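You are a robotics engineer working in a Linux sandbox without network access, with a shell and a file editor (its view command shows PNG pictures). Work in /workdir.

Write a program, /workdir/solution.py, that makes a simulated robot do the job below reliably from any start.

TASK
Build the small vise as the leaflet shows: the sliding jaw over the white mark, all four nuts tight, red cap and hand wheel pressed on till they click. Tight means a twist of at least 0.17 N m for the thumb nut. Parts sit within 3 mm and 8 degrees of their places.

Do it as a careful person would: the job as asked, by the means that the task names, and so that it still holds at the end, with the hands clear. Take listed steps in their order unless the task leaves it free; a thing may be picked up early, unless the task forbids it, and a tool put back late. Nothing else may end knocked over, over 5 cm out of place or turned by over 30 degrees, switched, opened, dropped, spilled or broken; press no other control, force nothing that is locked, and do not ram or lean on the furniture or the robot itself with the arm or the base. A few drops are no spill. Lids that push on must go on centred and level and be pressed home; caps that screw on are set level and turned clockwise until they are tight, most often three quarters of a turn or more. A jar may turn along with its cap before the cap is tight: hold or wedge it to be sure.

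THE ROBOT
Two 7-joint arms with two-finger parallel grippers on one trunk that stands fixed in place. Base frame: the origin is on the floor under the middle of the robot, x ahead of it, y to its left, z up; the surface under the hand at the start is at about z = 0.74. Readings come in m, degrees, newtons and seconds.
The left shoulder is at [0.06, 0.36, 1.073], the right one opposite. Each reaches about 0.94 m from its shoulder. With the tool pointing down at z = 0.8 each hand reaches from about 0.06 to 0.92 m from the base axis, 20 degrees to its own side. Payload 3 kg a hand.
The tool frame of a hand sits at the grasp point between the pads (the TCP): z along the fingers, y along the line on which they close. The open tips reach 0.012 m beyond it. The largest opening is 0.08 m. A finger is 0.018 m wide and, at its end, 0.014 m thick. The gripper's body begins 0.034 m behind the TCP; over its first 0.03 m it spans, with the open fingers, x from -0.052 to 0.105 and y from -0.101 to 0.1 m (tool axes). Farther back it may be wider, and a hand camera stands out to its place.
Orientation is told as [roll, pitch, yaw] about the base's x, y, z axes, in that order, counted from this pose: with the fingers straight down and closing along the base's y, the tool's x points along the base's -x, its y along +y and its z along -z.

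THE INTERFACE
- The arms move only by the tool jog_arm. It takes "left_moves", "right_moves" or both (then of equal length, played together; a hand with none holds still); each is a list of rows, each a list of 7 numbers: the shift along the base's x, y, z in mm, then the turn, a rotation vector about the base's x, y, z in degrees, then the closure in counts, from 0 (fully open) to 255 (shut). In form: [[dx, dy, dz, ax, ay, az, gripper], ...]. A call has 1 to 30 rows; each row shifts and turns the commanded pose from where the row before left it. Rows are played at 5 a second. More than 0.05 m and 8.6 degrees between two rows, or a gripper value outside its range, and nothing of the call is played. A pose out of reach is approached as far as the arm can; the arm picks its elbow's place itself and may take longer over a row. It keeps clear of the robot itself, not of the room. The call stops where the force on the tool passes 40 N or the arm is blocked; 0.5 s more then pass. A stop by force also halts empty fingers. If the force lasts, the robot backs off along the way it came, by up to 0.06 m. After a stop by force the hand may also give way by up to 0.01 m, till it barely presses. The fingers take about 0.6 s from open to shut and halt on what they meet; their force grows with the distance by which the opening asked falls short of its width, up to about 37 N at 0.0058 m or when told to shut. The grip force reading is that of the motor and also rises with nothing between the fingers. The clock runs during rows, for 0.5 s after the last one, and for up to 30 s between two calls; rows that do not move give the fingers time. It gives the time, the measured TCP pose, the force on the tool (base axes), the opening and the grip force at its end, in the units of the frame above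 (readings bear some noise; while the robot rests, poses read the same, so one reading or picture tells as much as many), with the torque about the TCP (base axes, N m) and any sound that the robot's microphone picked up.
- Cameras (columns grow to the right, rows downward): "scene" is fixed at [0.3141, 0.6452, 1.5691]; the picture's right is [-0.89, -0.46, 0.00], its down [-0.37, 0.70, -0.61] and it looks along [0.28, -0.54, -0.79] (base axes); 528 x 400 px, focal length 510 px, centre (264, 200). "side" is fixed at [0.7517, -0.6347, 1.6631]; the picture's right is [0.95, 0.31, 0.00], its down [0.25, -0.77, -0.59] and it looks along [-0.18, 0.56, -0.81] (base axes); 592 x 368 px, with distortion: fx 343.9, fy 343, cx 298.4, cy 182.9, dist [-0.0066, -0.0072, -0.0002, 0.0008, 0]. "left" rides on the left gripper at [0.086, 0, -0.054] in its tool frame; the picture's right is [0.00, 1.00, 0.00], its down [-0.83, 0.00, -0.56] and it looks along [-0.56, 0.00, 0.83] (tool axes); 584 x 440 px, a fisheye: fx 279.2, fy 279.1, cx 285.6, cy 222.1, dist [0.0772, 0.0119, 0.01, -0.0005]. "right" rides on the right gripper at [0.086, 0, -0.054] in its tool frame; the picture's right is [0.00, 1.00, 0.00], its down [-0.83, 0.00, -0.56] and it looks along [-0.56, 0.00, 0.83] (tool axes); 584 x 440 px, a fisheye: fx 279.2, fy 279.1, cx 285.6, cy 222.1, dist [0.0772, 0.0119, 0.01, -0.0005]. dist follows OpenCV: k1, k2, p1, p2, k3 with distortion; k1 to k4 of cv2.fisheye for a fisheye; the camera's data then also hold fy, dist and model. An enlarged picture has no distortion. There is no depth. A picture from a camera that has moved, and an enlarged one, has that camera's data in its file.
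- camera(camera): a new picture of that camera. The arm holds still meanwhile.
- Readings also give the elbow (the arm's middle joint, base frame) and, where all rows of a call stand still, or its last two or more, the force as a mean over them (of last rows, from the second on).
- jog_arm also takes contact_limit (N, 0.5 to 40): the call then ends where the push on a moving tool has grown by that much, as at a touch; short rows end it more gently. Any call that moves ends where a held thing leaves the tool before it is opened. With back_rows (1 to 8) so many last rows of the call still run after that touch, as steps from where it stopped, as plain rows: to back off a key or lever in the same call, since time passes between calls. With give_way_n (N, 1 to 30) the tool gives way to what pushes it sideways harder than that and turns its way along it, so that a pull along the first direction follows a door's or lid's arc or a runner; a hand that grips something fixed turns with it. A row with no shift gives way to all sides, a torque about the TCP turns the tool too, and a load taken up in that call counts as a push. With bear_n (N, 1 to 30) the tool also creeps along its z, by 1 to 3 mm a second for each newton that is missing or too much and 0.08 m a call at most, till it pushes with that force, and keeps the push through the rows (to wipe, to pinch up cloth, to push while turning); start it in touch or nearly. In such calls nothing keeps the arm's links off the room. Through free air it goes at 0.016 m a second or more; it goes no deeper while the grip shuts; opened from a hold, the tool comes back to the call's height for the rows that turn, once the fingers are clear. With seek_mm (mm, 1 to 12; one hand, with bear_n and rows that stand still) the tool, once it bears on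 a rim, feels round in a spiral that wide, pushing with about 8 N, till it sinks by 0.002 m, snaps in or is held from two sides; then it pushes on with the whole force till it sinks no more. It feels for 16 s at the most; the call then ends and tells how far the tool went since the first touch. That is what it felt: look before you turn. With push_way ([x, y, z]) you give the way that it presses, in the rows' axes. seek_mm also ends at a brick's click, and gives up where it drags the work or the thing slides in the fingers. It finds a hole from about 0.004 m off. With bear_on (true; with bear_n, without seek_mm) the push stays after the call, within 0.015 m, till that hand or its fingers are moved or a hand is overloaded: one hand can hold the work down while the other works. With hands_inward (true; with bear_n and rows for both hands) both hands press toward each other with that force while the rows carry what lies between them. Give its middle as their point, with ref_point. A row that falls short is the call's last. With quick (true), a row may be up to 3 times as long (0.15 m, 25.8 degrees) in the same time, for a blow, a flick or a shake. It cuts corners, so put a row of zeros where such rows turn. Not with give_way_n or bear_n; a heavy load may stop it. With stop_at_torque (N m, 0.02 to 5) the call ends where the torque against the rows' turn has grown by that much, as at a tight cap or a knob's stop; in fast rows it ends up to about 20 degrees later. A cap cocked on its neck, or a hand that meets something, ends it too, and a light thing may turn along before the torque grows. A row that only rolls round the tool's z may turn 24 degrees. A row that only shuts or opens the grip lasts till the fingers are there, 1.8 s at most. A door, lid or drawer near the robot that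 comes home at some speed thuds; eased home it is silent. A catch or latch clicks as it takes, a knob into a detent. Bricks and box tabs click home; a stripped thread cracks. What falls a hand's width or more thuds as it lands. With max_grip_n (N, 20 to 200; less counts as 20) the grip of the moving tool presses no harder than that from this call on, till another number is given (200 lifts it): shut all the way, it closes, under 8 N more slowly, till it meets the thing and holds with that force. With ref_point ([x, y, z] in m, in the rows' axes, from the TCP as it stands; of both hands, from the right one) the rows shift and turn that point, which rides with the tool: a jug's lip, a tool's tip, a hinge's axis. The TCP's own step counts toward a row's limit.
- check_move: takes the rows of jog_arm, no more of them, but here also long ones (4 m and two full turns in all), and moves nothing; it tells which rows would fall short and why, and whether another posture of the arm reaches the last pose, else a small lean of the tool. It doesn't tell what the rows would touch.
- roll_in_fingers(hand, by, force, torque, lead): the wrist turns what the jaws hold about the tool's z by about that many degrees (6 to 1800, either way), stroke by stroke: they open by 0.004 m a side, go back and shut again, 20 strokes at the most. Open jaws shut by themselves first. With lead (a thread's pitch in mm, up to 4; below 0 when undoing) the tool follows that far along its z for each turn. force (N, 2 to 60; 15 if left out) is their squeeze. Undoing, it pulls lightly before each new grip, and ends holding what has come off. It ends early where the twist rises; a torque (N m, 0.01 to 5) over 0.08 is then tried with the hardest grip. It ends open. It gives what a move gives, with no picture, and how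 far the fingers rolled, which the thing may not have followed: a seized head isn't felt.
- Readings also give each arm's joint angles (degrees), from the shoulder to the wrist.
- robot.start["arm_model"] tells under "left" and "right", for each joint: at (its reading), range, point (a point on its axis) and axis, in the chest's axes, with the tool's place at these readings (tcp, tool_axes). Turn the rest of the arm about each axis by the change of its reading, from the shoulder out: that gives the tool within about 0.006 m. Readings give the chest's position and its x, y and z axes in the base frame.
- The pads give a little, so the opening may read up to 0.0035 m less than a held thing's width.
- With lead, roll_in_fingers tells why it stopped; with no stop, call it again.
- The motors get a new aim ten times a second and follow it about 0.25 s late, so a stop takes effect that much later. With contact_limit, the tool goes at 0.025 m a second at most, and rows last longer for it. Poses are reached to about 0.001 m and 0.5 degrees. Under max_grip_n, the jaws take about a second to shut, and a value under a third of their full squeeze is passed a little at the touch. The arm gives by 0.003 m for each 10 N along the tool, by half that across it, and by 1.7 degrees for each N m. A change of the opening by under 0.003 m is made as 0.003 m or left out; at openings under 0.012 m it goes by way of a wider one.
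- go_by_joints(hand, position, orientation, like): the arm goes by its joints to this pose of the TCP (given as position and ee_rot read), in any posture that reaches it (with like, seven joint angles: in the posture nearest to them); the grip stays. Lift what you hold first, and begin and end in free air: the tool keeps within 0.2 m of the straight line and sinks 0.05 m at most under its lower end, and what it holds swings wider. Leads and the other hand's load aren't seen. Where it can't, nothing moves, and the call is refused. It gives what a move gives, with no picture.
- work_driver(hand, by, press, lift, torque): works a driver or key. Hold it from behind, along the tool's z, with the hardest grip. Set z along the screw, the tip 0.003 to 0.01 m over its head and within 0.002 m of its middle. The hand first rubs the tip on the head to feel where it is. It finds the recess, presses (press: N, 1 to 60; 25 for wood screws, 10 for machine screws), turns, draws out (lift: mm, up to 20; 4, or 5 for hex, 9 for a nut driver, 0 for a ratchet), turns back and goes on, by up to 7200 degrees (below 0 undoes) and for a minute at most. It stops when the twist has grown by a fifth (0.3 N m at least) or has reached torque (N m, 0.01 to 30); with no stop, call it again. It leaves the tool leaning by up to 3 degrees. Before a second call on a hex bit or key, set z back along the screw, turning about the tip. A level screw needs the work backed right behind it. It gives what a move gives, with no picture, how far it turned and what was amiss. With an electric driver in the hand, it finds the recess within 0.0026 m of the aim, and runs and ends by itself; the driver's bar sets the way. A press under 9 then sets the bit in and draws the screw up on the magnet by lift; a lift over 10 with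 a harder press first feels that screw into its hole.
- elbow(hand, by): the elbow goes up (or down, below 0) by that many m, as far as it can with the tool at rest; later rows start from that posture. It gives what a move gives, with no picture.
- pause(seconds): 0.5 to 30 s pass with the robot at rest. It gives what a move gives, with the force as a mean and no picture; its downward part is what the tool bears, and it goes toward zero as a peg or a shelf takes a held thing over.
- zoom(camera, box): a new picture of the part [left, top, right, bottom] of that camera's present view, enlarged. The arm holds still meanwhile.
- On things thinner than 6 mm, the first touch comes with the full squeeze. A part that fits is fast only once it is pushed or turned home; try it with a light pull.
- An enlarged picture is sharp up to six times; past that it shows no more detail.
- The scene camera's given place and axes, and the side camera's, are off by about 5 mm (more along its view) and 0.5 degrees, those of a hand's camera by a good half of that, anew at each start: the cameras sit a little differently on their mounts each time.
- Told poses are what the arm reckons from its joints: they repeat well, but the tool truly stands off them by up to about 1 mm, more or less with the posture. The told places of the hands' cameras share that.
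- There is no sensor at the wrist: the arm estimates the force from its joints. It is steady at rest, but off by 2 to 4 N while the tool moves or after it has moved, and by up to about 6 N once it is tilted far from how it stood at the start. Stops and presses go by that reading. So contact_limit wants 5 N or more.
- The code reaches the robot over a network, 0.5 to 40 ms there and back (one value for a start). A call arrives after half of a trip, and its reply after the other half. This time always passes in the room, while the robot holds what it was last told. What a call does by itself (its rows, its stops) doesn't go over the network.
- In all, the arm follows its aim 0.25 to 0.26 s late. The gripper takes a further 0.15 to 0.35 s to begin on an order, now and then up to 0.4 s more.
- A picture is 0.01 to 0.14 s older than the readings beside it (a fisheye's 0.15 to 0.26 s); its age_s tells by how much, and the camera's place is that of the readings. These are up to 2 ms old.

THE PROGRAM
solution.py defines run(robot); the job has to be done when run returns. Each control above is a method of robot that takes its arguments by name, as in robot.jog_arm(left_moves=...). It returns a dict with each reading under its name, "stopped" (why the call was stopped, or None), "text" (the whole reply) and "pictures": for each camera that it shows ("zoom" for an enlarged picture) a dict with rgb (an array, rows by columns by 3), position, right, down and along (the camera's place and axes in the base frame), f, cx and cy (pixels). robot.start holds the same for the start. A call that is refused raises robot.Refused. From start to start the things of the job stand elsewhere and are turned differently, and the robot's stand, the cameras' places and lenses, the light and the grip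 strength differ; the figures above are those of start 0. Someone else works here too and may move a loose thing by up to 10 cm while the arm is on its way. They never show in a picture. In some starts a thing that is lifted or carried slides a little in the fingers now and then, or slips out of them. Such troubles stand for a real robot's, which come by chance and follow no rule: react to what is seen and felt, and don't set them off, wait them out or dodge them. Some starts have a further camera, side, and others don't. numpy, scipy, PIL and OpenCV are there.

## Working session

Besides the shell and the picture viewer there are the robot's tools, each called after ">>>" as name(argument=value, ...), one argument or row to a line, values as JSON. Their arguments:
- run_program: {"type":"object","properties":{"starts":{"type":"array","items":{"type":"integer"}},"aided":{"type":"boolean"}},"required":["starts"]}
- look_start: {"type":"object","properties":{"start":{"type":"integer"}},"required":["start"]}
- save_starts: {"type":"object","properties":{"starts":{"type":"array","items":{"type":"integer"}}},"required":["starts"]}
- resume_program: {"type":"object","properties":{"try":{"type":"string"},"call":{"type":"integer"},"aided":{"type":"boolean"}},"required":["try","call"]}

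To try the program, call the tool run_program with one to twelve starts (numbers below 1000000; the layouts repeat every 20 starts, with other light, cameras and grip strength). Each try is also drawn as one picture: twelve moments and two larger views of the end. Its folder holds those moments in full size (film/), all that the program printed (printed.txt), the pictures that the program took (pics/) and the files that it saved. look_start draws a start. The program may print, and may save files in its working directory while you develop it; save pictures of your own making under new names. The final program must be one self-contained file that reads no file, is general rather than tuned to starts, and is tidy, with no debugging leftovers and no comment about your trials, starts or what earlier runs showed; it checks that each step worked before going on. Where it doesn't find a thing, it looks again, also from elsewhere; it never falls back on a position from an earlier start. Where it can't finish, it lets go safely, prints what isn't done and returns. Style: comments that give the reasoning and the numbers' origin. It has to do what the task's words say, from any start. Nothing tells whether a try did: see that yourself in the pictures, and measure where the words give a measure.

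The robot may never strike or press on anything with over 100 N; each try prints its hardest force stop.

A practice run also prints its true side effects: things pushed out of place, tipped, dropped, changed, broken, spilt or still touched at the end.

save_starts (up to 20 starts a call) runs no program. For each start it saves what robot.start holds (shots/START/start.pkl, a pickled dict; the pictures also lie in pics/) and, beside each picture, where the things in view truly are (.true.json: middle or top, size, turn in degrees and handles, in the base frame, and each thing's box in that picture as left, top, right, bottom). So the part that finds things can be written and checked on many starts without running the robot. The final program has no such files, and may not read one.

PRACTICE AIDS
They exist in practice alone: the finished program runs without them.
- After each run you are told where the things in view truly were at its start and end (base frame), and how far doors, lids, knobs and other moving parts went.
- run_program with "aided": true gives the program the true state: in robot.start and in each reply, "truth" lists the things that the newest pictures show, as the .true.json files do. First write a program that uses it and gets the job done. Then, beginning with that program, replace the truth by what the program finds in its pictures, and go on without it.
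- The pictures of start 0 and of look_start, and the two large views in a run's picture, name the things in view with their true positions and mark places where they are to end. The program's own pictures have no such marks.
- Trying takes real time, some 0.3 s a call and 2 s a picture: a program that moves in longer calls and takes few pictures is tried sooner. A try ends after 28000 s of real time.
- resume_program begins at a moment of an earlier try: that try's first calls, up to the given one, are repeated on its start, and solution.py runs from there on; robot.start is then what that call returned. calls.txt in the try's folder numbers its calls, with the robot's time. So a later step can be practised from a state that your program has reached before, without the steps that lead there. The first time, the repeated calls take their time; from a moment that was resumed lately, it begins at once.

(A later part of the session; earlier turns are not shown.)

```bash
cd /workdir && cat src/30_vision.py src/40_arm.py
```

```text
# ---------------------------------------------------------------------------------------------
# Seeing: a shape's edges are projected into pictures and drawn onto the edges that show there.
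# ---------------------------------------------------------------------------------------------

BINS = 8             # directions in which edges are told apart while searching

# The materials' hues as log(red / green), log(blue / green), measured against the hand's own grey.
HUES = {"table": [(-0.18, -0.12)], "wood": [(0.14, -0.27), (0.17, -0.35)], "grey": [(-0.02, 0.02)],
        "blue": [(-0.22, 0.48), (-0.5, 0.7)], "denim": [(-0.22, 0.22)], "red": [(0.55, 0.0), (1.0, -0.1)],
        "brass": [(0.02, -0.5), (0.2, -0.58), (0.35, -0.75)], "copper": [(0.33, -0.23), (0.48, -0.4), (0.62, -0.62)]}
MATERIALS = [None, *HUES]
second = itemgetter(1)       # of a pose and how well it matches


def sample(image, uv, how=cv2.INTER_LINEAR):
    """The image's values at pixel places of any shape; zero outside."""
    flat = np.float32(uv).reshape(-1, 2)
    flat = np.r_[flat, np.zeros((-len(flat) % 512 or 512, 2), np.float32)].reshape(-1, 512, 2)
    values = cv2.remap(image, flat, None, how).reshape(-1, *image.shape[2:])
    return values[:uv.size // 2].reshape(*uv.shape[:-1], *image.shape[2:])


class View:
    """An enlarged (so undistorted) picture from a camera at pose, on a hand at tool with fingers gap apart."""

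    def __init__(self, picture, pose, tool, gap, grey):
        self.rgb, self.f, self.grey = picture["rgb"], picture["f"], grey
        self.centre = np.array([picture["cx"], picture["cy"]]) - 0.5    # told from the pixels' corners
        self.pose, self.eye, self.tool, self.gap = pose, pose[:3, 3], tool, gap

    def project(self, points):
        local = unplace(self.pose, points)
        return local[..., :2] / np.maximum(local[..., 2:], 1) * self.f + self.centre

    def scale(self, point):
        """Pixels per mm at that point."""
        return self.f / max(unplace(self.pose, point)[2], 30)

    def covered(self, shape, pose, grow):
        """Where the picture shows the shape's bulk, grown by so much."""
        mask = np.zeros(self.rgb.shape[:2], np.uint8)
        for low, high in [*shape.boxes, *(np.array([(x - r, y - r, a), (x + r, y + r, b)]) for x, y, r, a, b in shape.rods)]:
            corners = place(pose, grid(*np.c_[low - grow, high + grow]))
            cv2.fillConvexPoly(mask, cv2.convexHull(np.int32(self.project(corners))), 1)
        return mask

    @cached_property
    def free(self):
        """Where the picture shows something other than the camera's own hand."""
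        mask = np.zeros(self.rgb.shape[:2], np.uint8)
        mask[3:-3, 3:-3] = 1
        if self.tool is None:
            return mask
        return mask & ~self.covered(hand_shape(round(self.gap), False), self.tool, 0.5)

    def shows(self, points, others=()):
        """Which points are in the picture and not behind the hand or one of the other things."""
        shown = sample(self.free, self.project(points), cv2.INTER_NEAREST) > 0
        if shown.any():
            middle = points[shown].mean(0)
            spread = norm(points[shown] - middle, axis=1).max()
            for thing in others:
                if norm(np.cross(thing.middle - middle, unit(self.eye - middle))) < spread + thing.shape.radius:
                    shown &= ~thing.shape.hides(unplace(thing.pose, points), unplace(thing.pose, self.eye), -1.0)
        return shown

    @cached_property
    def labels(self):
        """The number of the material whose hue is nearest, for each pixel that is not on the hand."""
        light = np.log((cv2.GaussianBlur(np.float32(self.rgb), (0, 0), 1.2) + 4) / np.float32(self.grey + 4))
        cells = np.int32(np.clip((light[..., ::2] - light[..., 1:2]) * 50 + 64.5, 0, 127))
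        hues = np.array([(*hue, k) for k, name in enumerate(HUES, 1) for hue in HUES[name]])
        nearest = norm(grid(*[(np.arange(128) - 64) / 50] * 2)[:, None] - hues[:, :2], axis=2).argmin(1)
        return np.uint8(hues[nearest, 2]).reshape(128, 128)[cells[..., 0], cells[..., 1]] * self.free

    def materials(self, points):
        """The material that shows at each point; 0 where the picture doesn't hold it."""
        return sample(self.labels, self.project(points), cv2.INTER_NEAREST)

    def _gradients(self):
        """Products of the colour gradients."""
        smooth = cv2.GaussianBlur(np.float32(self.rgb), (0, 0), 0.9)
        dx, dy = cv2.Sobel(smooth, -1, 1, 0) / 8, cv2.Sobel(smooth, -1, 0, 1) / 8
        return np.dstack([cv2.transform(product, np.ones((1, 3)) / 3) for product in (dx * dx, dx * dy, dy * dy)])

    @cached_property
    def faintest(self):
        """The faintest edge that stands out from the picture's grain."""
        return 0.6 + 1.6 * float(np.sqrt(np.percentile(self._gradients()[::3, ::3, ::2].sum(2), 30)))

    @cached_property
    def tensor(self):
        return self._gradients() / self.faintest ** 2

    def around(self, middle, radius):
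        """The part of the view that holds that ball; small parts are quick to work on."""
        uv = self.project(middle + radius * sphere(20))
        size = np.array(self.rgb.shape[1::-1])
        low = np.int32(np.clip(uv.min(0) - 8, 0, size - 16))
        high = np.int32(np.clip(uv.max(0) + 8, low + 16, size))
        window = np.s_[low[1]:high[1], low[0]:high[0]]
        cx, cy = self.centre + 0.5 - low
        part = View({"rgb": self.rgb[window], "f": self.f, "cx": cx, "cy": cy}, self.pose, self.tool, self.gap, self.grey)
        part.faintest = self.faintest
        return part

    @staticmethod
    def _across(tensor, nx, ny):
        """The strength of edges with that normal; edges that run another way count as none."""
        across = tensor[..., 0] * nx ** 2 + 2 * tensor[..., 1] * nx * ny + tensor[..., 2] * ny ** 2
        return np.sqrt(np.maximum(across, 0)), across > 0.85 * (tensor[..., 0] + tensor[..., 2])

    def nearest_edges(self, uv, normals, reach):
        """For each place, how far along its normal the likeliest edge lies, and how clear it is (0 to 1)."""
        steps = np.arange(-int(reach) - 2, int(reach) + 3)
        tensor = sample(self.tensor, uv[:, None] + normals[:, None] * steps[:, None], cv2.INTER_CUBIC)
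        strength, parallel = self._across(tensor, normals[:, :1], normals[:, 1:])
        before, here, after = strength[:, :-2], strength[:, 1:-1], strength[:, 2:]
        peaks = (here > before) & (here >= after) & (here > 1) & parallel[:, 1:-1]
        offsets = steps[1:-1] + peaks * 0.5 * (before - after) / np.minimum(before - 2 * here + after, -1e-6)
        odds = peaks * np.sqrt(np.minimum(here, 12)) * np.exp(-0.5 * (offsets / (0.6 * reach)) ** 2)
        best = np.arange(len(uv)), odds.argmax(1)
        return offsets[best], (odds[best] > 0.05) * np.clip(here[best] / 3, 0, 1)

    def edge_maps(self, slack, margin):
        """For each of the BINS normals, how near (within slack pixels) a clear edge is."""
        disc = cv2.getStructuringElement(cv2.MORPH_ELLIPSE, (slack | 1, slack | 1))
        layers = []
        for a in np.arange(BINS) * np.pi / BINS:
            strength, parallel = self._across(self.tensor, np.float32(np.cos(a)), np.float32(np.sin(a)))
            layer = cv2.dilate(np.clip((strength - 1) / 4, 0, 1) * parallel * self.free, disc)
            layers.append(np.pad(np.uint8(255 * cv2.GaussianBlur(layer, (0, 0), 0.4 * slack)), margin))
        return np.array(layers)

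    def outline(self, shape, pose, others=()):
        """The shape's edges that show: points in its own frame, and their normals in the picture."""
        points, tangents = shape.edges(unplace(pose, self.eye))
        shown = self.shows(place(pose, points), others)
        points, tangents = points[shown], tangents[shown]
        along = unit(self.project(place(pose, points + 0.1 * tangents)) - self.project(place(pose, points)))
        return points, along[:, ::-1] * (-1, 1)


def fit(shape, pose, views, others=(), reach=4.0, slack=(10, 10, 10, 15, 15, 15), pivot=None):
    """Draws the shape from pose onto edges up to reach mm off. Gives the pose and the share that matches.

    slack is how far it is expected to shift and turn along and about the axes of pivot. Each of several
    views may also be shifted a little, since their places are only known to about 0.2 degrees."""
    pivot = frame(None, place(pose, shape.middle)) if pivot is None else pivot
    inner = inv(pivot) @ pose
    spread = np.r_[slack, np.repeat([view.f * (0.003 if len(views) > 1 else 1e-6) for view in views], 2)]
    state = np.zeros(len(spread))

    def posed(x):
        return pivot @ frame(turn(x[3:6]), x[:3]) @ inner

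    def matches(share):
        """For every edge point: how its pixel moves with the state, its miss, its clarity, the reach."""
        now = posed(state)
        nudged = [posed(state + 0.01 * step) for step in np.eye(len(state))[:6]]
        for k, view in enumerate(views):
            points, normals = view.outline(shape, now, others)
            pixels = max(1.5, share * reach * view.scale(pivot[:3, 3]))
            uv = view.project(place(now, points))
            slopes = np.zeros((len(points), len(state)))
            slopes[:, :6] = np.array([np.sum((view.project(place(p, points)) - uv) * normals, 1) for p in nudged]).T / 0.01
            slopes[:, 6 + 2 * k:8 + 2 * k] = normals
            misses, clear = view.nearest_edges(uv + state[6 + 2 * k:8 + 2 * k], normals, pixels)
            yield slopes, misses, clear, np.full(len(points), pixels)

    for share in (1, 0.7, 0.45, 0.3, 0.18, 0.1, 0):
        slopes, misses, clear, pixels = (np.concatenate(column) for column in zip(*matches(share)))
        step = np.zeros(len(state))
        for tolerance in (0.8, 0.4, 0.25):                   # reweighted, so that stray edges drop out
            weights = clear / (1 + ((misses - slopes @ step) / (tolerance * pixels)) ** 2) / (1 + 0.6 * pixels) ** 2
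            step = np.linalg.solve(slopes.T @ (slopes * weights[:, None]) + np.diag(spread ** -2.0),
                                   slopes.T @ (weights * misses) - state / spread ** 2)
        state += step
    _, misses, clear, _ = (np.concatenate(column) for column in zip(*matches(0)))
    return posed(state), float(np.sum(clear * np.exp(-0.5 * (misses / 0.9) ** 2)) / (len(misses) + 8))


def search(shape, poses, views, shifts, slack, count, twins=(np.eye(4),)):
    """Tries each of the poses at each of the shifts. Gives the few that lie best on edges within slack mm."""
    poses, middle = np.array(poses), place(poses[0], shape.middle)
    rots, ats = poses[:, :3, :3], poses[:, None, :3, 3]
    scores = np.zeros((len(poses), len(shifts)), np.int32)
    for view in views:
        moves = np.int32(np.round(view.project(middle + shifts) - view.project(middle))).clip(-300, 300)
        margin = 2 * np.abs(moves).max() + 1
        maps = view.edge_maps(int(np.clip(round(slack * view.scale(middle)), 1, 14)), margin)
        ways = np.int32(np.round(6 * unit((view.eye - middle) @ rots)))
        points, tangents = np.array([shape.sketch(*way) for way in ways]).swapaxes(0, 1) @ rots.transpose(0, 2, 1)
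        uv = view.project(points + ats)
        along = view.project(points + ats + 0.1 * tangents) - uv
        bins = np.int32(np.round(np.arctan2(along[..., 0], -along[..., 1]) / np.pi * BINS)) % BINS
        uv = np.int32(np.round(uv)).clip(-(margin // 2) - 1, np.array(view.rgb.shape[1::-1]) + margin // 2) + margin
        cells, steps = np.ravel_multi_index((bins, uv[..., 1], uv[..., 0]), maps.shape), moves @ (1, maps.shape[2])
        for score, row in zip(scores, cells):
            score += maps.take(row[:, None] + steps).sum(0, dtype=np.int32)
    best, corners = [], place_each(poses, shape.corners)
    for _ in range(count):
        k, j = np.unravel_index(scores.argmax(), scores.shape)
        best.append(moved(poses[k], shifts[j]))
        apart = np.min([norm(corners - place(poses[k] @ twin, shape.corners), axis=2).max(1) for twin in twins], 0)
        scores[np.hypot(apart[:, None], norm(shifts - shifts[j], axis=1)) < 3 * slack] = 0
    return best
# ---------------------------------------------------------------------------------------------
# The arms.
# ---------------------------------------------------------------------------------------------

DOWN = np.diag([-1.0, 1.0, -1.0])      # the tool's axes at roll, pitch and yaw 0
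CAMERA = frame(turn(-34.17 * Y) @ turn(90 * Z), (86, 0, -54))     # in the tool frame, as the task tells it
OPEN = 80.0


def tool_down(at, yaw):
    return frame(turn(yaw * Z) @ DOWN, at)


class Arm:
    """One arm with its gripper and camera. Rows count from the commanded pose, so that is kept as aim."""

    def __init__(self, robot, side):
        self.robot, self.side, self.sign = robot, side, 1 if side == "left" else -1
        self.chain = {name: np.array(value, float) for name, value in robot.start["arm_model"][side].items()}
        self.chest = frame(np.array(robot.start["chest axes"]).T, 1000 * np.array(robot.start["chest position"]))
        self.shoulder = place(self.chest, 1000 * self.chain["point"][0])
        self.lens = robot.start["pictures"][side]
        self.camera, self.grey, self.heard = CAMERA, np.ones(3), ""
        self.read(robot.start)
        self.aim, self.opening, self.settled = self.pose, self.gap, True

    def read(self, reply):
        def value(name):
            return np.array(reply[f"{self.side}_{name}"], float)

        rot = Rotation.from_euler("xyz", value("ee_rot"), degrees=True).as_matrix() @ DOWN
        self.pose = frame(rot, 1000 * value("position"))
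        self.gap, self.force, self.torque = 1000 * float(value("finger_gap")), value("wrist_force"), value("wrist_torque")
        self.twisted, self.text = abs(value("joint angles")[2]) > 60, reply.get("text", "")
        self.stopped = reply.get("stopped") or "out of reach" in self.text
        self.heard += "".join(line for line in self.text.splitlines() if line.startswith("heard"))

    # --- poses and paths ---

    def wrist(self, poses):
        """The last joint's angle, which follows the tool's yaw from the arm's plane, and that plane's heading."""
        plane = heading(poses[..., :3, 3] - self.shoulder)
        return wrap(self.sign * (yaw_of(poses[..., :3, :3] @ DOWN) - plane) + 45) - 45, plane

    def radius(self, points):
        return norm((points - self.shoulder)[..., :2], axis=-1)

    def _split(self, pose):
        """A pose as place, lean and yaw; the yaw is counted the way that the last joint can turn."""
        wrist, plane = self.wrist(pose)
        return np.r_[pose[:3, 3], turn_of(swing(-Z, pose[:3, 2])), plane + self.sign * wrist]

    def strain(self, poses):
        """How far elbow and forearm must twist for each pose (degrees); infinite where it is out of reach.

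        Damped least squares on the robot's own arm model, with every joint 4 degrees short of its ends."""
        chain, goals = self.chain, inv(self.chest) @ np.array(poses)
        low, high = (chain["range"] + (4, -4)).T
        wrists, planes = self.wrist(np.array(poses))
        joints = np.c_[-self.sign * planes, np.tile([10, 0, 125, 0, 50], (len(goals), 1)), wrists].clip(low, high)
        loose = np.ones_like(joints)
        for _ in range(24):
            rot, at, axes, points = np.tile(np.eye(3), (len(goals), 1, 1)), np.zeros((len(goals), 3)), [], []
            for k in range(7):
                axes.append(rot @ unit(chain["axis"][k]))
                points.append(rot @ chain["point"][k] + at)
                step = turn(axes[k] * (joints[:, k:k + 1] - chain["at"][k]))
                rot, at = step @ rot, np.einsum("nij,nj->ni", step, at - points[k]) + points[k]
            tcp = rot @ chain["tcp"] + at
            miss = np.c_[3 * (goals[:, :3, 3] / 1000 - tcp),            # 1 m counts as 3 radians
                         np.radians(turn_of(goals[:, :3, :3] @ chain["tool_axes"] @ rot.transpose(0, 2, 1)))]
            slopes = np.stack([np.c_[3 * np.cross(a, tcp - p), a] for a, p in zip(axes, points)], 2) * loose[:, None]
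            pull = np.linalg.solve(slopes @ slopes.transpose(0, 2, 1) + 0.002 * np.eye(6), miss[..., None])
            wanted = joints + np.degrees(slopes.transpose(0, 2, 1) @ pull)[..., 0].clip(-20, 20)
            joints = wanted.clip(low, high)
            loose = np.where(wanted == joints, 1, 0.1)
        reached = (norm(miss, axis=1) < 0.004) & (np.abs(wrists + 45) < 158)
        return np.where(reached, np.abs(joints[:, 2]) + 0.3 * np.abs(joints[:, 4]), np.inf)

    def path(self, start, goals, step=40.0):
        """Poses for rows from start through the goals. The hand turns the way that its last joint allows."""
        poses = []
        for goal in goals:
            a, b = self._split(start), self._split(goal)
            turning = norm(b[3:6] - a[3:6]) + abs(b[6] - a[6])
            count = int(np.ceil(max(norm(b[:3] - a[:3]) / step, turning / min(8.3, step), 1e-6)))
            for s in a + np.arange(1, count + 1)[:, None] / count * (b - a):
                poses.append(frame(turn(s[3:6]) @ turn(s[6] * Z) @ DOWN, s[:3]))
            start = goal
        return poses

    def arc(self, start, goal):
        """Poses from start to goal that lead round the shoulder, since the hand can't come near it."""
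        poses = np.array([start, *self.path(start, [goal], 25)])
        radii = self.radius(poses[:, :3, 3])
        outward = unit((poses[:, :3, 3] - self.shoulder) * (1, 1, 0))
        return moved(poses, np.maximum(min(radii[0], radii[-1], 420) - radii, 0)[:, None] * outward)

    def drawn_in(self, pose, by):
        """The pose that much nearer to the shoulder, if it is far enough out for that."""
        return moved(pose, -np.clip(self.radius(pose[:3, 3]) - 420, 0, by) * unit((pose[:3, 3] - self.shoulder) * (1, 1, 0)))

    def _rows(self, poses):
        grip = float(np.clip(255 * (1 - self.opening / OPEN), 0, 255))
        return [[*(b[:3, 3] - a[:3, 3]).tolist(), *turn_of(b[:3, :3] @ a[:3, :3].T).tolist(), grip]
                for a, b in zip([self.aim] + poses, poses)]

    def reaches(self, goals):
        """Asks the robot whether it can follow the whole way."""
        poses = self.path(self.aim, goals, 100)
        poses = poses[::-(len(poses) // 30 + 1)][::-1]
        try:
            return "would fall short" not in self.robot.check_move(**{f"{self.side}_moves": self._rows(poses)})["text"]
        except self.robot.Refused:
            return False

    # --- moving ---

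    def play(self, poses, **options):
        """Plays rows through the poses. False if the robot stopped them."""
        for k in range(0, len(poses), 30):
            self.read(self.robot.jog_arm(**{f"{self.side}_moves": self._rows(poses[k:k + 30])}, **options))
            self.settled = False
            self.aim = poses[k:k + 30][-1]
            if self.stopped or "bear_n" in options:
                self.aim = self.pose
            if self.stopped:
                return False
        return True

    def go(self, *goals, step=40.0, **options):
        return self.play(self.path(self.aim, goals, step), **options)

    def wait(self):
        """The arm lags by 0.25 s and a picture by as much again."""
        self.read(self.robot.pause(seconds=0.5))

    def rest(self):
        """Lets the arm settle. Counting on from where it truly stands makes up for what it fell short."""
        if not self.settled:
            self.wait()
            self.aim, self.settled = self.pose, True

    def grip(self, opening, **options):
        self.opening = opening
        self.play([self.aim], **options)

    def roll(self, **options):
        """Gives the degrees that the fingers rolled."""
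        self.read(self.robot.roll_in_fingers(hand=self.side, **options))
        self.aim, self.opening, self.settled = self.pose, self.gap, False
        return abs(float(self.text.split("fingers rolled:")[1].split()[0]))

    def untwist(self):
        """Brings the elbow back over the forearm; once swung aside, it stays so and costs reach."""
        wrist, plane = self.wrist(self.pose)
        try:
            self.read(self.robot.go_by_joints(
                hand=self.side, position=(self.pose[:3, 3] / 1000).tolist(),
                orientation=Rotation.from_matrix(self.pose[:3, :3] @ DOWN).as_euler("xyz", degrees=True).tolist(),
                like=[float(-self.sign * plane), -20, 0, 143, 0, 55, float(wrist)]))
            self.aim, self.settled = self.pose, False
        except self.robot.Refused:
            pass
        log('  untwist', self.twisted, self.text.split('joint angles')[1 + (self.sign < 0)][:60])  #DEBUG

    # --- looking ---

    def _zoom(self, box):
        reply = self.robot.zoom(camera=self.side, box=[int(v) for v in box])
        return View(reply["pictures"]["zoom"], self.pose @ self.camera, self.pose, self.gap, self.grey)

    def overlook(self):
        """Six enlarged pictures that cover the fisheye's view above the fingers."""
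        self.rest()
        columns = self.lens["rgb"].shape[1] // 2 + np.array([-165, 0, 165])
        return [self._zoom(np.r_[middle - 90, middle + 90]) for middle in grid(columns, (90, 250))]

    def look(self, points):
        """An enlarged picture of the part of the fisheye's view that holds these points."""
        self.rest()
        local = unplace(self.pose @ self.camera, np.reshape(points, (-1, 3)))
        theta = np.arccos(unit(local)[:, 2:])
        bent = theta * np.polyval([*self.lens["dist"][::-1], 1], theta ** 2)
        size = np.array(self.lens["rgb"].shape[1::-1])
        uv = np.clip(unit(local[:, :2]) * bent * self.lens["f"] + (self.lens["cx"], self.lens["cy"]), 0, size)
        half = np.maximum(np.ptp(uv, axis=0) / 2, size[0] / 12)       # it is sharp up to six times
        middle = np.clip((uv.min(0) + uv.max(0)) / 2, half, size - half)
        return self._zoom(np.r_[middle - half, middle + half])

    def calibrate(self):
        """Finds how the camera truly sits (some mm and 0.3 degrees off) from where it sees the fingers."""
        lines = finger_edges(self.gap)
        view = self.look(place(self.pose, grid((-15, 15), (-50, 50), (-20, 15))))
        view.tool = None
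        guesses = [moved(self.pose, by) for by in grid(*[np.arange(-12, 13, 3.0)] * 3)]
        fits = [fit(lines, pose, [view], reach=2, slack=(4, 4, 4, 0.5, 0.5, 0.5), pivot=view.pose)
                for pose in search(lines, guesses, [view], grid(*[(-1, 0, 1)] * 3), 1.2, 5)]
        pose, share = max(fits, key=second)
        self.camera = inv(pose) @ view.pose
        self.grey = view.rgb[-90:-20, 100:-100].mean((0, 1))       # the hand's body serves as a grey card
        return share
```

```bash
cd /workdir && cat src/50_scene.py
```

```text
# ---------------------------------------------------------------------------------------------
# Finding the things on the table.
# ---------------------------------------------------------------------------------------------

SIDES = [Z, -Z, X, -X, Y, -Y]
HALF_TURN = [np.eye(4), frame(turn(180 * Z))]
SPINS = [frame(turn(a * Z)) for a in range(0, 360, 15)]


@dataclass(eq=False)
class Kind:
    name: str
    shape: Shape
    material: str
    plan: tuple                  # its length and width from above
    ups: list                    # its own directions that can point up when it rests; the usual one first
    twins: list = field(default_factory=lambda: [np.eye(4)])      # turns that leave it the same
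    count: int = 1
    usual: int = 1               # how many of ups are searched first
    enough: float = 0.42         # the share of matching edges that shows it is there; bare ground gives under 0.3

    def resting(self, up, yaw, at):
        """Its pose when it rests with its middle over the point at."""
        rot = turn(yaw * Z) @ swing(up, Z)
        return frame(rot, at - rot @ self.shape.middle * (1, 1, 0) - Z * (self.shape.skin @ up).min())

    def attitudes(self, stage):
        """Rotations to search: as it usually rests, then leaning or on other sides, then any."""
        step = np.clip(np.degrees(5 / self.shape.radius), 2, 14)
        if self.twins is SPINS:
            ups = [self.ups, [turn(a * X) @ Z for a in np.arange(step, 180, step)], []][stage]
        else:
            leaning = [turn(lean * turn(a * Z) @ X) @ self.ups[0] for lean in (12, 24, 35) for a in range(0, 360, 45)]
            ups = [self.ups[:self.usual], self.ups[self.usual:] + leaning, sphere(70)][stage] if stage == 0 or self.ups[1:] else []
        return [turn(yaw * Z) @ swing(up, Z) for up in ups
                for yaw in np.arange(0, 360, 360 if self.twins is SPINS and abs(up[2]) == 1 else step * (1 + stage / 2))]


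BED = Kind("bed", bed_shape(), "blue", (200, 84), [Z])
JAW_BOARD = Kind("jaw board", board_shape(115, 125), "wood", (230, 250), [Z], HALF_TURN, enough=0.3)
FITTINGS_BOARD = Kind("fittings board", board_shape(85, 125), "wood", (170, 250), [Z], HALF_TURN, enough=0.3)
SPINDLE = Kind("spindle", spindle_shape(), "grey", (210, 12), [Y], SPINS, enough=0.26)
FIXED_JAW = Kind("fixed jaw", jaw_shape(-16, 26, (-STUD_Y, STUD_Y), 3.6), "grey", (80, 40), SIDES)
SLIDING_JAW = Kind("sliding jaw", jaw_shape(-22, 28, (0,), 6.5), "grey", (80, 46), SIDES)
KEEP = Kind("keep", keep_shape(), "grey", (80, 32), [Z, X, Y],
            [twin @ over for twin in HALF_TURN for over in (np.eye(4), frame(turn(180 * X), (0, 0, 14)))])
SADDLE = Kind("saddle", saddle_shape(), "brass", (40, 28), [Z, X, -X, Y, -Y], HALF_TURN)
FACE = Kind("face", face_shape(), "copper", (52, 14), [Z, X, -X], [np.eye(4), frame(turn(180 * X), (0, 0, 24))], 2, 3)
NUT = Kind("nut", nut_shape(), "brass", (22, 22), [Z, unit(np.array([0, 5, 4.6])), Y, -Z], SPINS, 4, enough=0.33)
CAP = Kind("cap", cap_shape(), "red", (20, 20), [Z, Y, -Z], SPINS)
WHEEL = Kind("wheel", wheel_shape(), "grey", (50, 20), [Y, -Z, unit(np.array([0, 12, 15.7]))], SPINS)
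PARTS = [SPINDLE, FIXED_JAW, SLIDING_JAW, KEEP, SADDLE, FACE, NUT, CAP, WHEEL]


@dataclass(eq=False)
class Thing:
    shape: Shape
    pose: np.ndarray
    kind: Kind = None

    @property
    def middle(self):
        return place(self.pose, self.shape.middle)

    def distance(self, points):
        return self.shape.distance(unplace(self.pose, points))

    def skin(self):
        return place(self.pose, self.shape.skin)


def settled(kind, pose, level, lean=6.0):
    """The pose put exactly at rest on ground at that level, if it leans less than that from it; else None."""
    pose, middle = unspun(kind, pose), place(pose, kind.shape.middle)
    rots = [(pose @ twin)[:3, :3] for twin in (kind.twins[:1] if kind.twins is SPINS else kind.twins)]
    rot, up = min(((rot, up) for rot in rots for up in kind.ups), key=lambda pair: angle(pair[0] @ pair[1], Z))
    rest = kind.resting(up, yaw_of(rot @ swing(up, Z).T), np.r_[middle[:2], level])
    return rest if angle(rot @ up, Z) < lean and abs(place(rest, kind.shape.middle)[2] - middle[2]) < lean / 2 else None


def unspun(kind, pose):
    """Round things are spun so that their y points most upward; their x is level then."""
    return pose @ frame(turn((heading(pose[2]) - 90) * Z)) if kind.twins is SPINS else pose


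def best_views(views, middle, radius, count=4):
    """The views that show that spot best, one for each place of a camera."""
    ring = middle + radius * sphere(20)
    ranked = sorted(((view.shows(ring).mean() ** 2 * view.scale(middle) * unit(view.eye - middle)[2], k)
                     for k, view in enumerate(views)), reverse=True)
    chosen = []
    for worth, k in ranked:
        if worth > 0.15 * ranked[0][0] and (radius > 80 or all(norm(views[k].eye - v.eye) > 20 for v in chosen)):
            chosen.append(views[k])
    return chosen[:count + 2 * (radius > 80)]


def hue_share(kind, pose, views, others):
    """How much of what the views should show of the thing has its colour. Where metal glares or mirrors,
    it looks grey or like wood, so these count half."""
    middle = kind.shape.middle
    points = place(pose, middle + 0.8 * (kind.shape.skin[::len(kind.shape.skin) // 100 + 1] - middle))
    labels = np.concatenate([view.materials(points[view.shows(points, others)]) for view in views])
    worth = np.array([1.0 if name == kind.material else 0.5 * (name in ("grey", "wood")) for name in MATERIALS])
    return worth[labels].sum() / (len(labels) + 1)


def locate(kind, middle, views, others, stage, span=(12, 12, 12), shape=None):
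    """Searches round middle for a thing of that kind. Gives its pose and how well it matches (0 to 1)."""
    shape = shape or kind.shape
    poses = [frame(rot, middle - rot @ shape.middle) for rot in kind.attitudes(stage)]
    if not (poses and views):
        return None, 0.0
    views = [view.around(middle, shape.radius + max(span) + 5) for view in views]
    step = 2 + min(shape.radius / 50, 2)
    shifts = grid(*[step * np.arange(-(s // step), s // step + 1) for s in span])
    slack = (8, 8, 6, 10, 10, 10) if kind.ups[1:] else (10, 10, 1.5, 0.3, 0.3, 5)
    found = [fit(shape, pose, views, others, 1.6 * step, slack) for pose in search(shape, poses, views, shifts, step, 4, kind.twins)]
    return max(((unspun(kind, pose), share * min(1.0, 0.4 + hue_share(kind, pose, views, others)))
                for pose, share in found), key=second)


class Chart:
    """The views laid over each other on level planes: which share of them shows which material where."""

    CELL = 4.0
    XS, YS = np.arange(150, 1050, CELL), np.arange(-850, 750, CELL)       # all that the arms can reach

    def __init__(self, views):
        self.views, self.top = views, None
        green = self.shares([TABLE + 3])[TABLE + 3]["table"]
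        solid = cv2.morphologyEx(np.uint8(green > 0.5), cv2.MORPH_OPEN, np.ones((7, 7)))
        self.top = cv2.fillConvexPoly(0 * solid, cv2.convexHull(cv2.findNonZero(solid)), 1)
        self.hidden = (self.top > 0) & (green == 0)

    def _homography(self, view, z):
        """From a cell's column and row on the plane at height z to the view's pixels."""
        cells = np.array([[0, self.CELL, self.XS[0]], [self.CELL, 0, self.YS[0]], [0, 0, z], [0, 0, 1]])
        return np.array([[view.f, 0, view.centre[0]], [0, view.f, view.centre[1]], Z]) @ inv(view.pose)[:3] @ cells

    def shares(self, heights, known=None):
        """For each height and material, its share. Given known things, all that shows them or lies beyond
        the table's top is left out, so that it casts no ghosts on the other planes."""
        counts = np.zeros((len(heights), len(MATERIALS), len(self.XS), len(self.YS)), np.uint8)
        for view in self.views:
            labels = view.labels
            if known is not None:
                labels = labels * cv2.warpPerspective(self.top, self._homography(view, TABLE), labels.shape[::-1])
                _, patches, sizes, _ = cv2.connectedComponentsWithStats(np.uint8(labels == MATERIALS.index("brass")))
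                cloth = sizes[:, cv2.CC_STAT_AREA] > 4000 * (view.f / (view.eye[2] - TABLE)) ** 2    # twice the saddle
                labels[cloth[patches] & (patches > 0)] = 0
                for thing in known:
                    covered = view.covered(thing.shape, thing.pose, 1 + thing.shape.radius / 25) > 0
                    if thing.kind in (JAW_BOARD, FITTINGS_BOARD):      # bare board is just more ground
                        labels[covered & (labels == MATERIALS.index("wood"))] = MATERIALS.index("table")
                    else:
                        labels[covered] = 0
            for k, z in enumerate(heights):
                counts[k] += cv2.warpPerspective(labels, self._homography(view, z), (len(self.YS), len(self.XS)),
                                                 flags=cv2.INTER_NEAREST | cv2.WARP_INVERSE_MAP) == np.c_[:len(MATERIALS)][..., None]
        return {z: dict(zip(HUES, np.float32(count[1:]) / np.maximum(count[1:].sum(0, dtype=np.uint8), 2)))
                for z, count in zip(heights, counts)}

    def at(self, layer, points):
        return sample(np.float32(layer), (points[..., 1::-1] - (self.YS[0], self.XS[0])) / self.CELL)

    def spots(self, layers, plan, count, least=0.2):
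        """Where an oblong of that plan is fullest and its rim emptiest: points and the oblong's yaws."""
        reach = int(norm(plan) / 2 / self.CELL) + 4
        cells = grid(*[self.CELL * np.arange(-reach, reach + 1)] * 2, [0])
        best, which = np.zeros(self.top.shape, np.float32), np.zeros((*self.top.shape, 2))
        for yaw in np.arange(0, 180, 180 if plan[0] == plan[1] else max(2, 1000 / max(plan))):
            out = (np.abs(cells @ turn(yaw * Z))[:, :2] - np.array(plan) / 2).max(1).reshape(2 * reach + 1, -1)
            inside, rim = out <= 0, (out > 4) & (out < 13)
            for z, layer in layers.items():
                match = cv2.filter2D(layer, -1, np.float32(inside / inside.sum() - 0.7 * rim / rim.sum()))
                which[match > best] = z, yaw
                best = np.maximum(best, match)
        found = []
        while len(found) < count and best.max() > least:
            i, j = np.unravel_index(best.argmax(), best.shape)
            found.append((np.array([self.XS[i], self.YS[j], which[i, j, 0]]), which[i, j, 1]))
            cv2.circle(best, (int(j), int(i)), int((max(plan) / 4 + 10) / self.CELL), 0, -1)
        return found


class Scene:
    """What is known of the table: its things, the leaflet and the heaps of cloth."""

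    def __init__(self):
        self.bed, self.built, self.loose, self.boards, self.cradles, self.leaflet = [], [], [], [], [], []
        self.chart = self.heights = None

    def solids(self, *without):
        return [thing for thing in self.bed + self.built + self.loose + self.boards + self.cradles if thing not in without]

    def vise(self, *without):
        """The bed with all that is built on it, as one shape in the bed's frame."""
        return Group([(thing.shape, inv(self.bed[0].pose) @ thing.pose)
                      for thing in self.bed + self.built if thing not in without])

    def move_vise(self, pose):
        change = pose @ inv(self.bed[0].pose)
        for thing in self.bed + self.built:
            thing.pose = change @ thing.pose

    def level(self, point):
        """The height of the ground under that point."""
        above = np.r_[point[:2], TABLE + BOARD / 2][None]
        return TABLE + BOARD * any(board.distance(above) < 0 for board in self.boards)

    def room(self, shape, poses, without=(), most=5.0):
        """How far the shape is, at each of the poses, from anything hard (up to most), and how high over cloth."""
        tips, inverse = place_each(poses, shape.tips), inv(poses)
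        room = np.minimum(tips[..., 2].min(1) - TABLE, most)
        for thing in self.solids(*without) + self.leaflet:
            near = shape.distance(place_each(inverse, thing.middle[None])[:, 0]) < thing.shape.radius + most
            near = np.flatnonzero(near & (room > -3))
            skin = thing.skin()
            for rows in np.array_split(near, len(near) // 20 + 1) if len(near) else ():
                room[rows] = np.minimum(room[rows], thing.distance(tips[rows]).min(1))
                if thing not in self.boards + self.leaflet:            # these are flat, so the tips meet them first
                    room[rows] = np.minimum(room[rows], shape.distance(place_each(inverse[rows], skin)).min(1))
        heaps = self.chart.at(self.heights, tips)
        return room, np.where(heaps > 0, tips[..., 2] - TABLE - heaps, 25).min(1)

    def update(self, views):
        """Finds everything anew. Large things first, since they hide the rest."""
        self.chart = chart = Chart(views)
        shares = chart.shares(TABLE + np.arange(3, 170, 20))
        self.heights = self._heaps(shares)
        self.leaflet = [Thing(leaflet_shape(), frame(turn((wrap(2 * yaw) / 2) * Z), at) @ frame(turn(27 * Y), -85 * X))
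                        for at, yaw in chart.spots({TABLE: np.float32(chart.hidden & (shares[TABLE + 3]["wood"] < 0.5))},
                                                   (170, 420), 1, 0.5)]
        self.boards, self.loose = [], []
        self.boards = self._find([JAW_BOARD, FITTINGS_BOARD], [TABLE + BOARD / 2], [])
        for bed in self._find([BED], [TABLE + 30], self.boards, self.vise() if self.bed else None):
            self.bed = self.bed or [bed]
            self.move_vise(bed.pose)
        wanted = [kind for kind in PARTS for _ in range(kind.count - sum(thing.kind is kind for thing in self.built))]
        self.loose = self._find(wanted, TABLE + np.arange(8, 100 if self.built else 50, 11), self.solids())
        self.cradles = self.cradles or [Thing(cradle_shape(), thing.pose) for thing in self.loose if thing.kind is SPINDLE]
        chart.views = []                                               # they take much memory

    def _heaps(self, shares):
        """Heights of the large blue or yellow things: as high as no view sees the table through them."""
        cloth = {z: share["denim"] + share["brass"] for z, share in shares.items()}
        patches = cv2.morphologyEx(np.uint8((cloth[TABLE + 3] > 0.6) & self.chart.hidden), cv2.MORPH_CLOSE, np.ones((3, 3)))
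        _, patches, sizes, _ = cv2.connectedComponentsWithStats(cv2.morphologyEx(patches, cv2.MORPH_OPEN, np.ones((4, 4))))
        inside = (patches > 0) & (sizes[patches, cv2.CC_STAT_AREA] * Chart.CELL ** 2 > 5000)
        heights = np.zeros(inside.shape, np.float32)
        for z in list(cloth)[1:]:
            heights[inside] = z - TABLE
            inside &= cloth[z] > 0.8
        return heights

    def _find(self, wanted, heights, others, shape=None):
        """Finds things of the wanted kinds. The best matches are taken first and explain their spots."""
        chart, found, wanted = self.chart, [], list(wanted)
        for stage in range(3):
            for _ in range(3):
                known, before = others + found, len(wanted)
                shares = chart.shares(heights, known + self.leaflet)
                matches = [(*self._match(kind, at, known, stage, shape), kind) for kind in dict.fromkeys(wanted)
                           for at, _ in chart.spots(self._layers(kind, shares), kind.plan,
                                                    wanted.count(kind) + (4 if kind.material == "grey" else 2) // (1 + stage))]
                for pose, share, kind in sorted(matches, key=lambda match: -match[1] / match[2].enough):
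                    thing = Thing(kind.shape, pose, kind)
                    thing.share = share, stage  #DEBUG
                    if kind in wanted and share > kind.enough * (1.25, 1.1, 1)[stage] and self._has_room(thing, others, found):
                        found.append(thing)
                        wanted.remove(kind)
                if not wanted:
                    return found
                if len(wanted) == before:
                    break
        return found

    def _has_room(self, thing, others, found):
        """A true match lies neither in the ground nor in something else, though a stud may pass through it."""
        return (thing.middle[2] > TABLE + 3 and all(other.distance(thing.middle[None]) > 0 for other in found + self.boards)
                and all(np.mean(other.distance(thing.skin()) < -2) < 0.2 for other in others + found))

    def _layers(self, kind, shares):
        """Where the kind's material shows, away from the cloth, with the glare and mirrored wood on it."""
        clear = cv2.dilate(self.heights, np.ones((5, 5))) == 0
        doubtful = [name for name in ("grey", "wood") if name != kind.material and kind.shape.radius < 60]
        return {z: clear * (share[kind.material] + sum(share[name] for name in doubtful) * np.minimum(
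            0.8, 0.3 + 4 * share[kind.material])) for z, share in shares.items()}

    def _match(self, kind, at, known, stage, shape):
        span = np.r_[[6 + min(max(kind.plan) / 6, 14) + 8 * (kind.material == "wood")] * 2, 12 + kind.shape.radius / 8 if kind.ups[1:] or kind is SPINDLE else 0]
        if not span[2]:
            at = np.r_[at[:2], TABLE + (shape or kind.shape).middle[2]]
        elif kind is SADDLE:
            at = at + 12 * Z                                           # its bronze body is the lower half
        return locate(kind, at, best_views(self.chart.views, at, kind.shape.radius), known, stage, span, shape)
```

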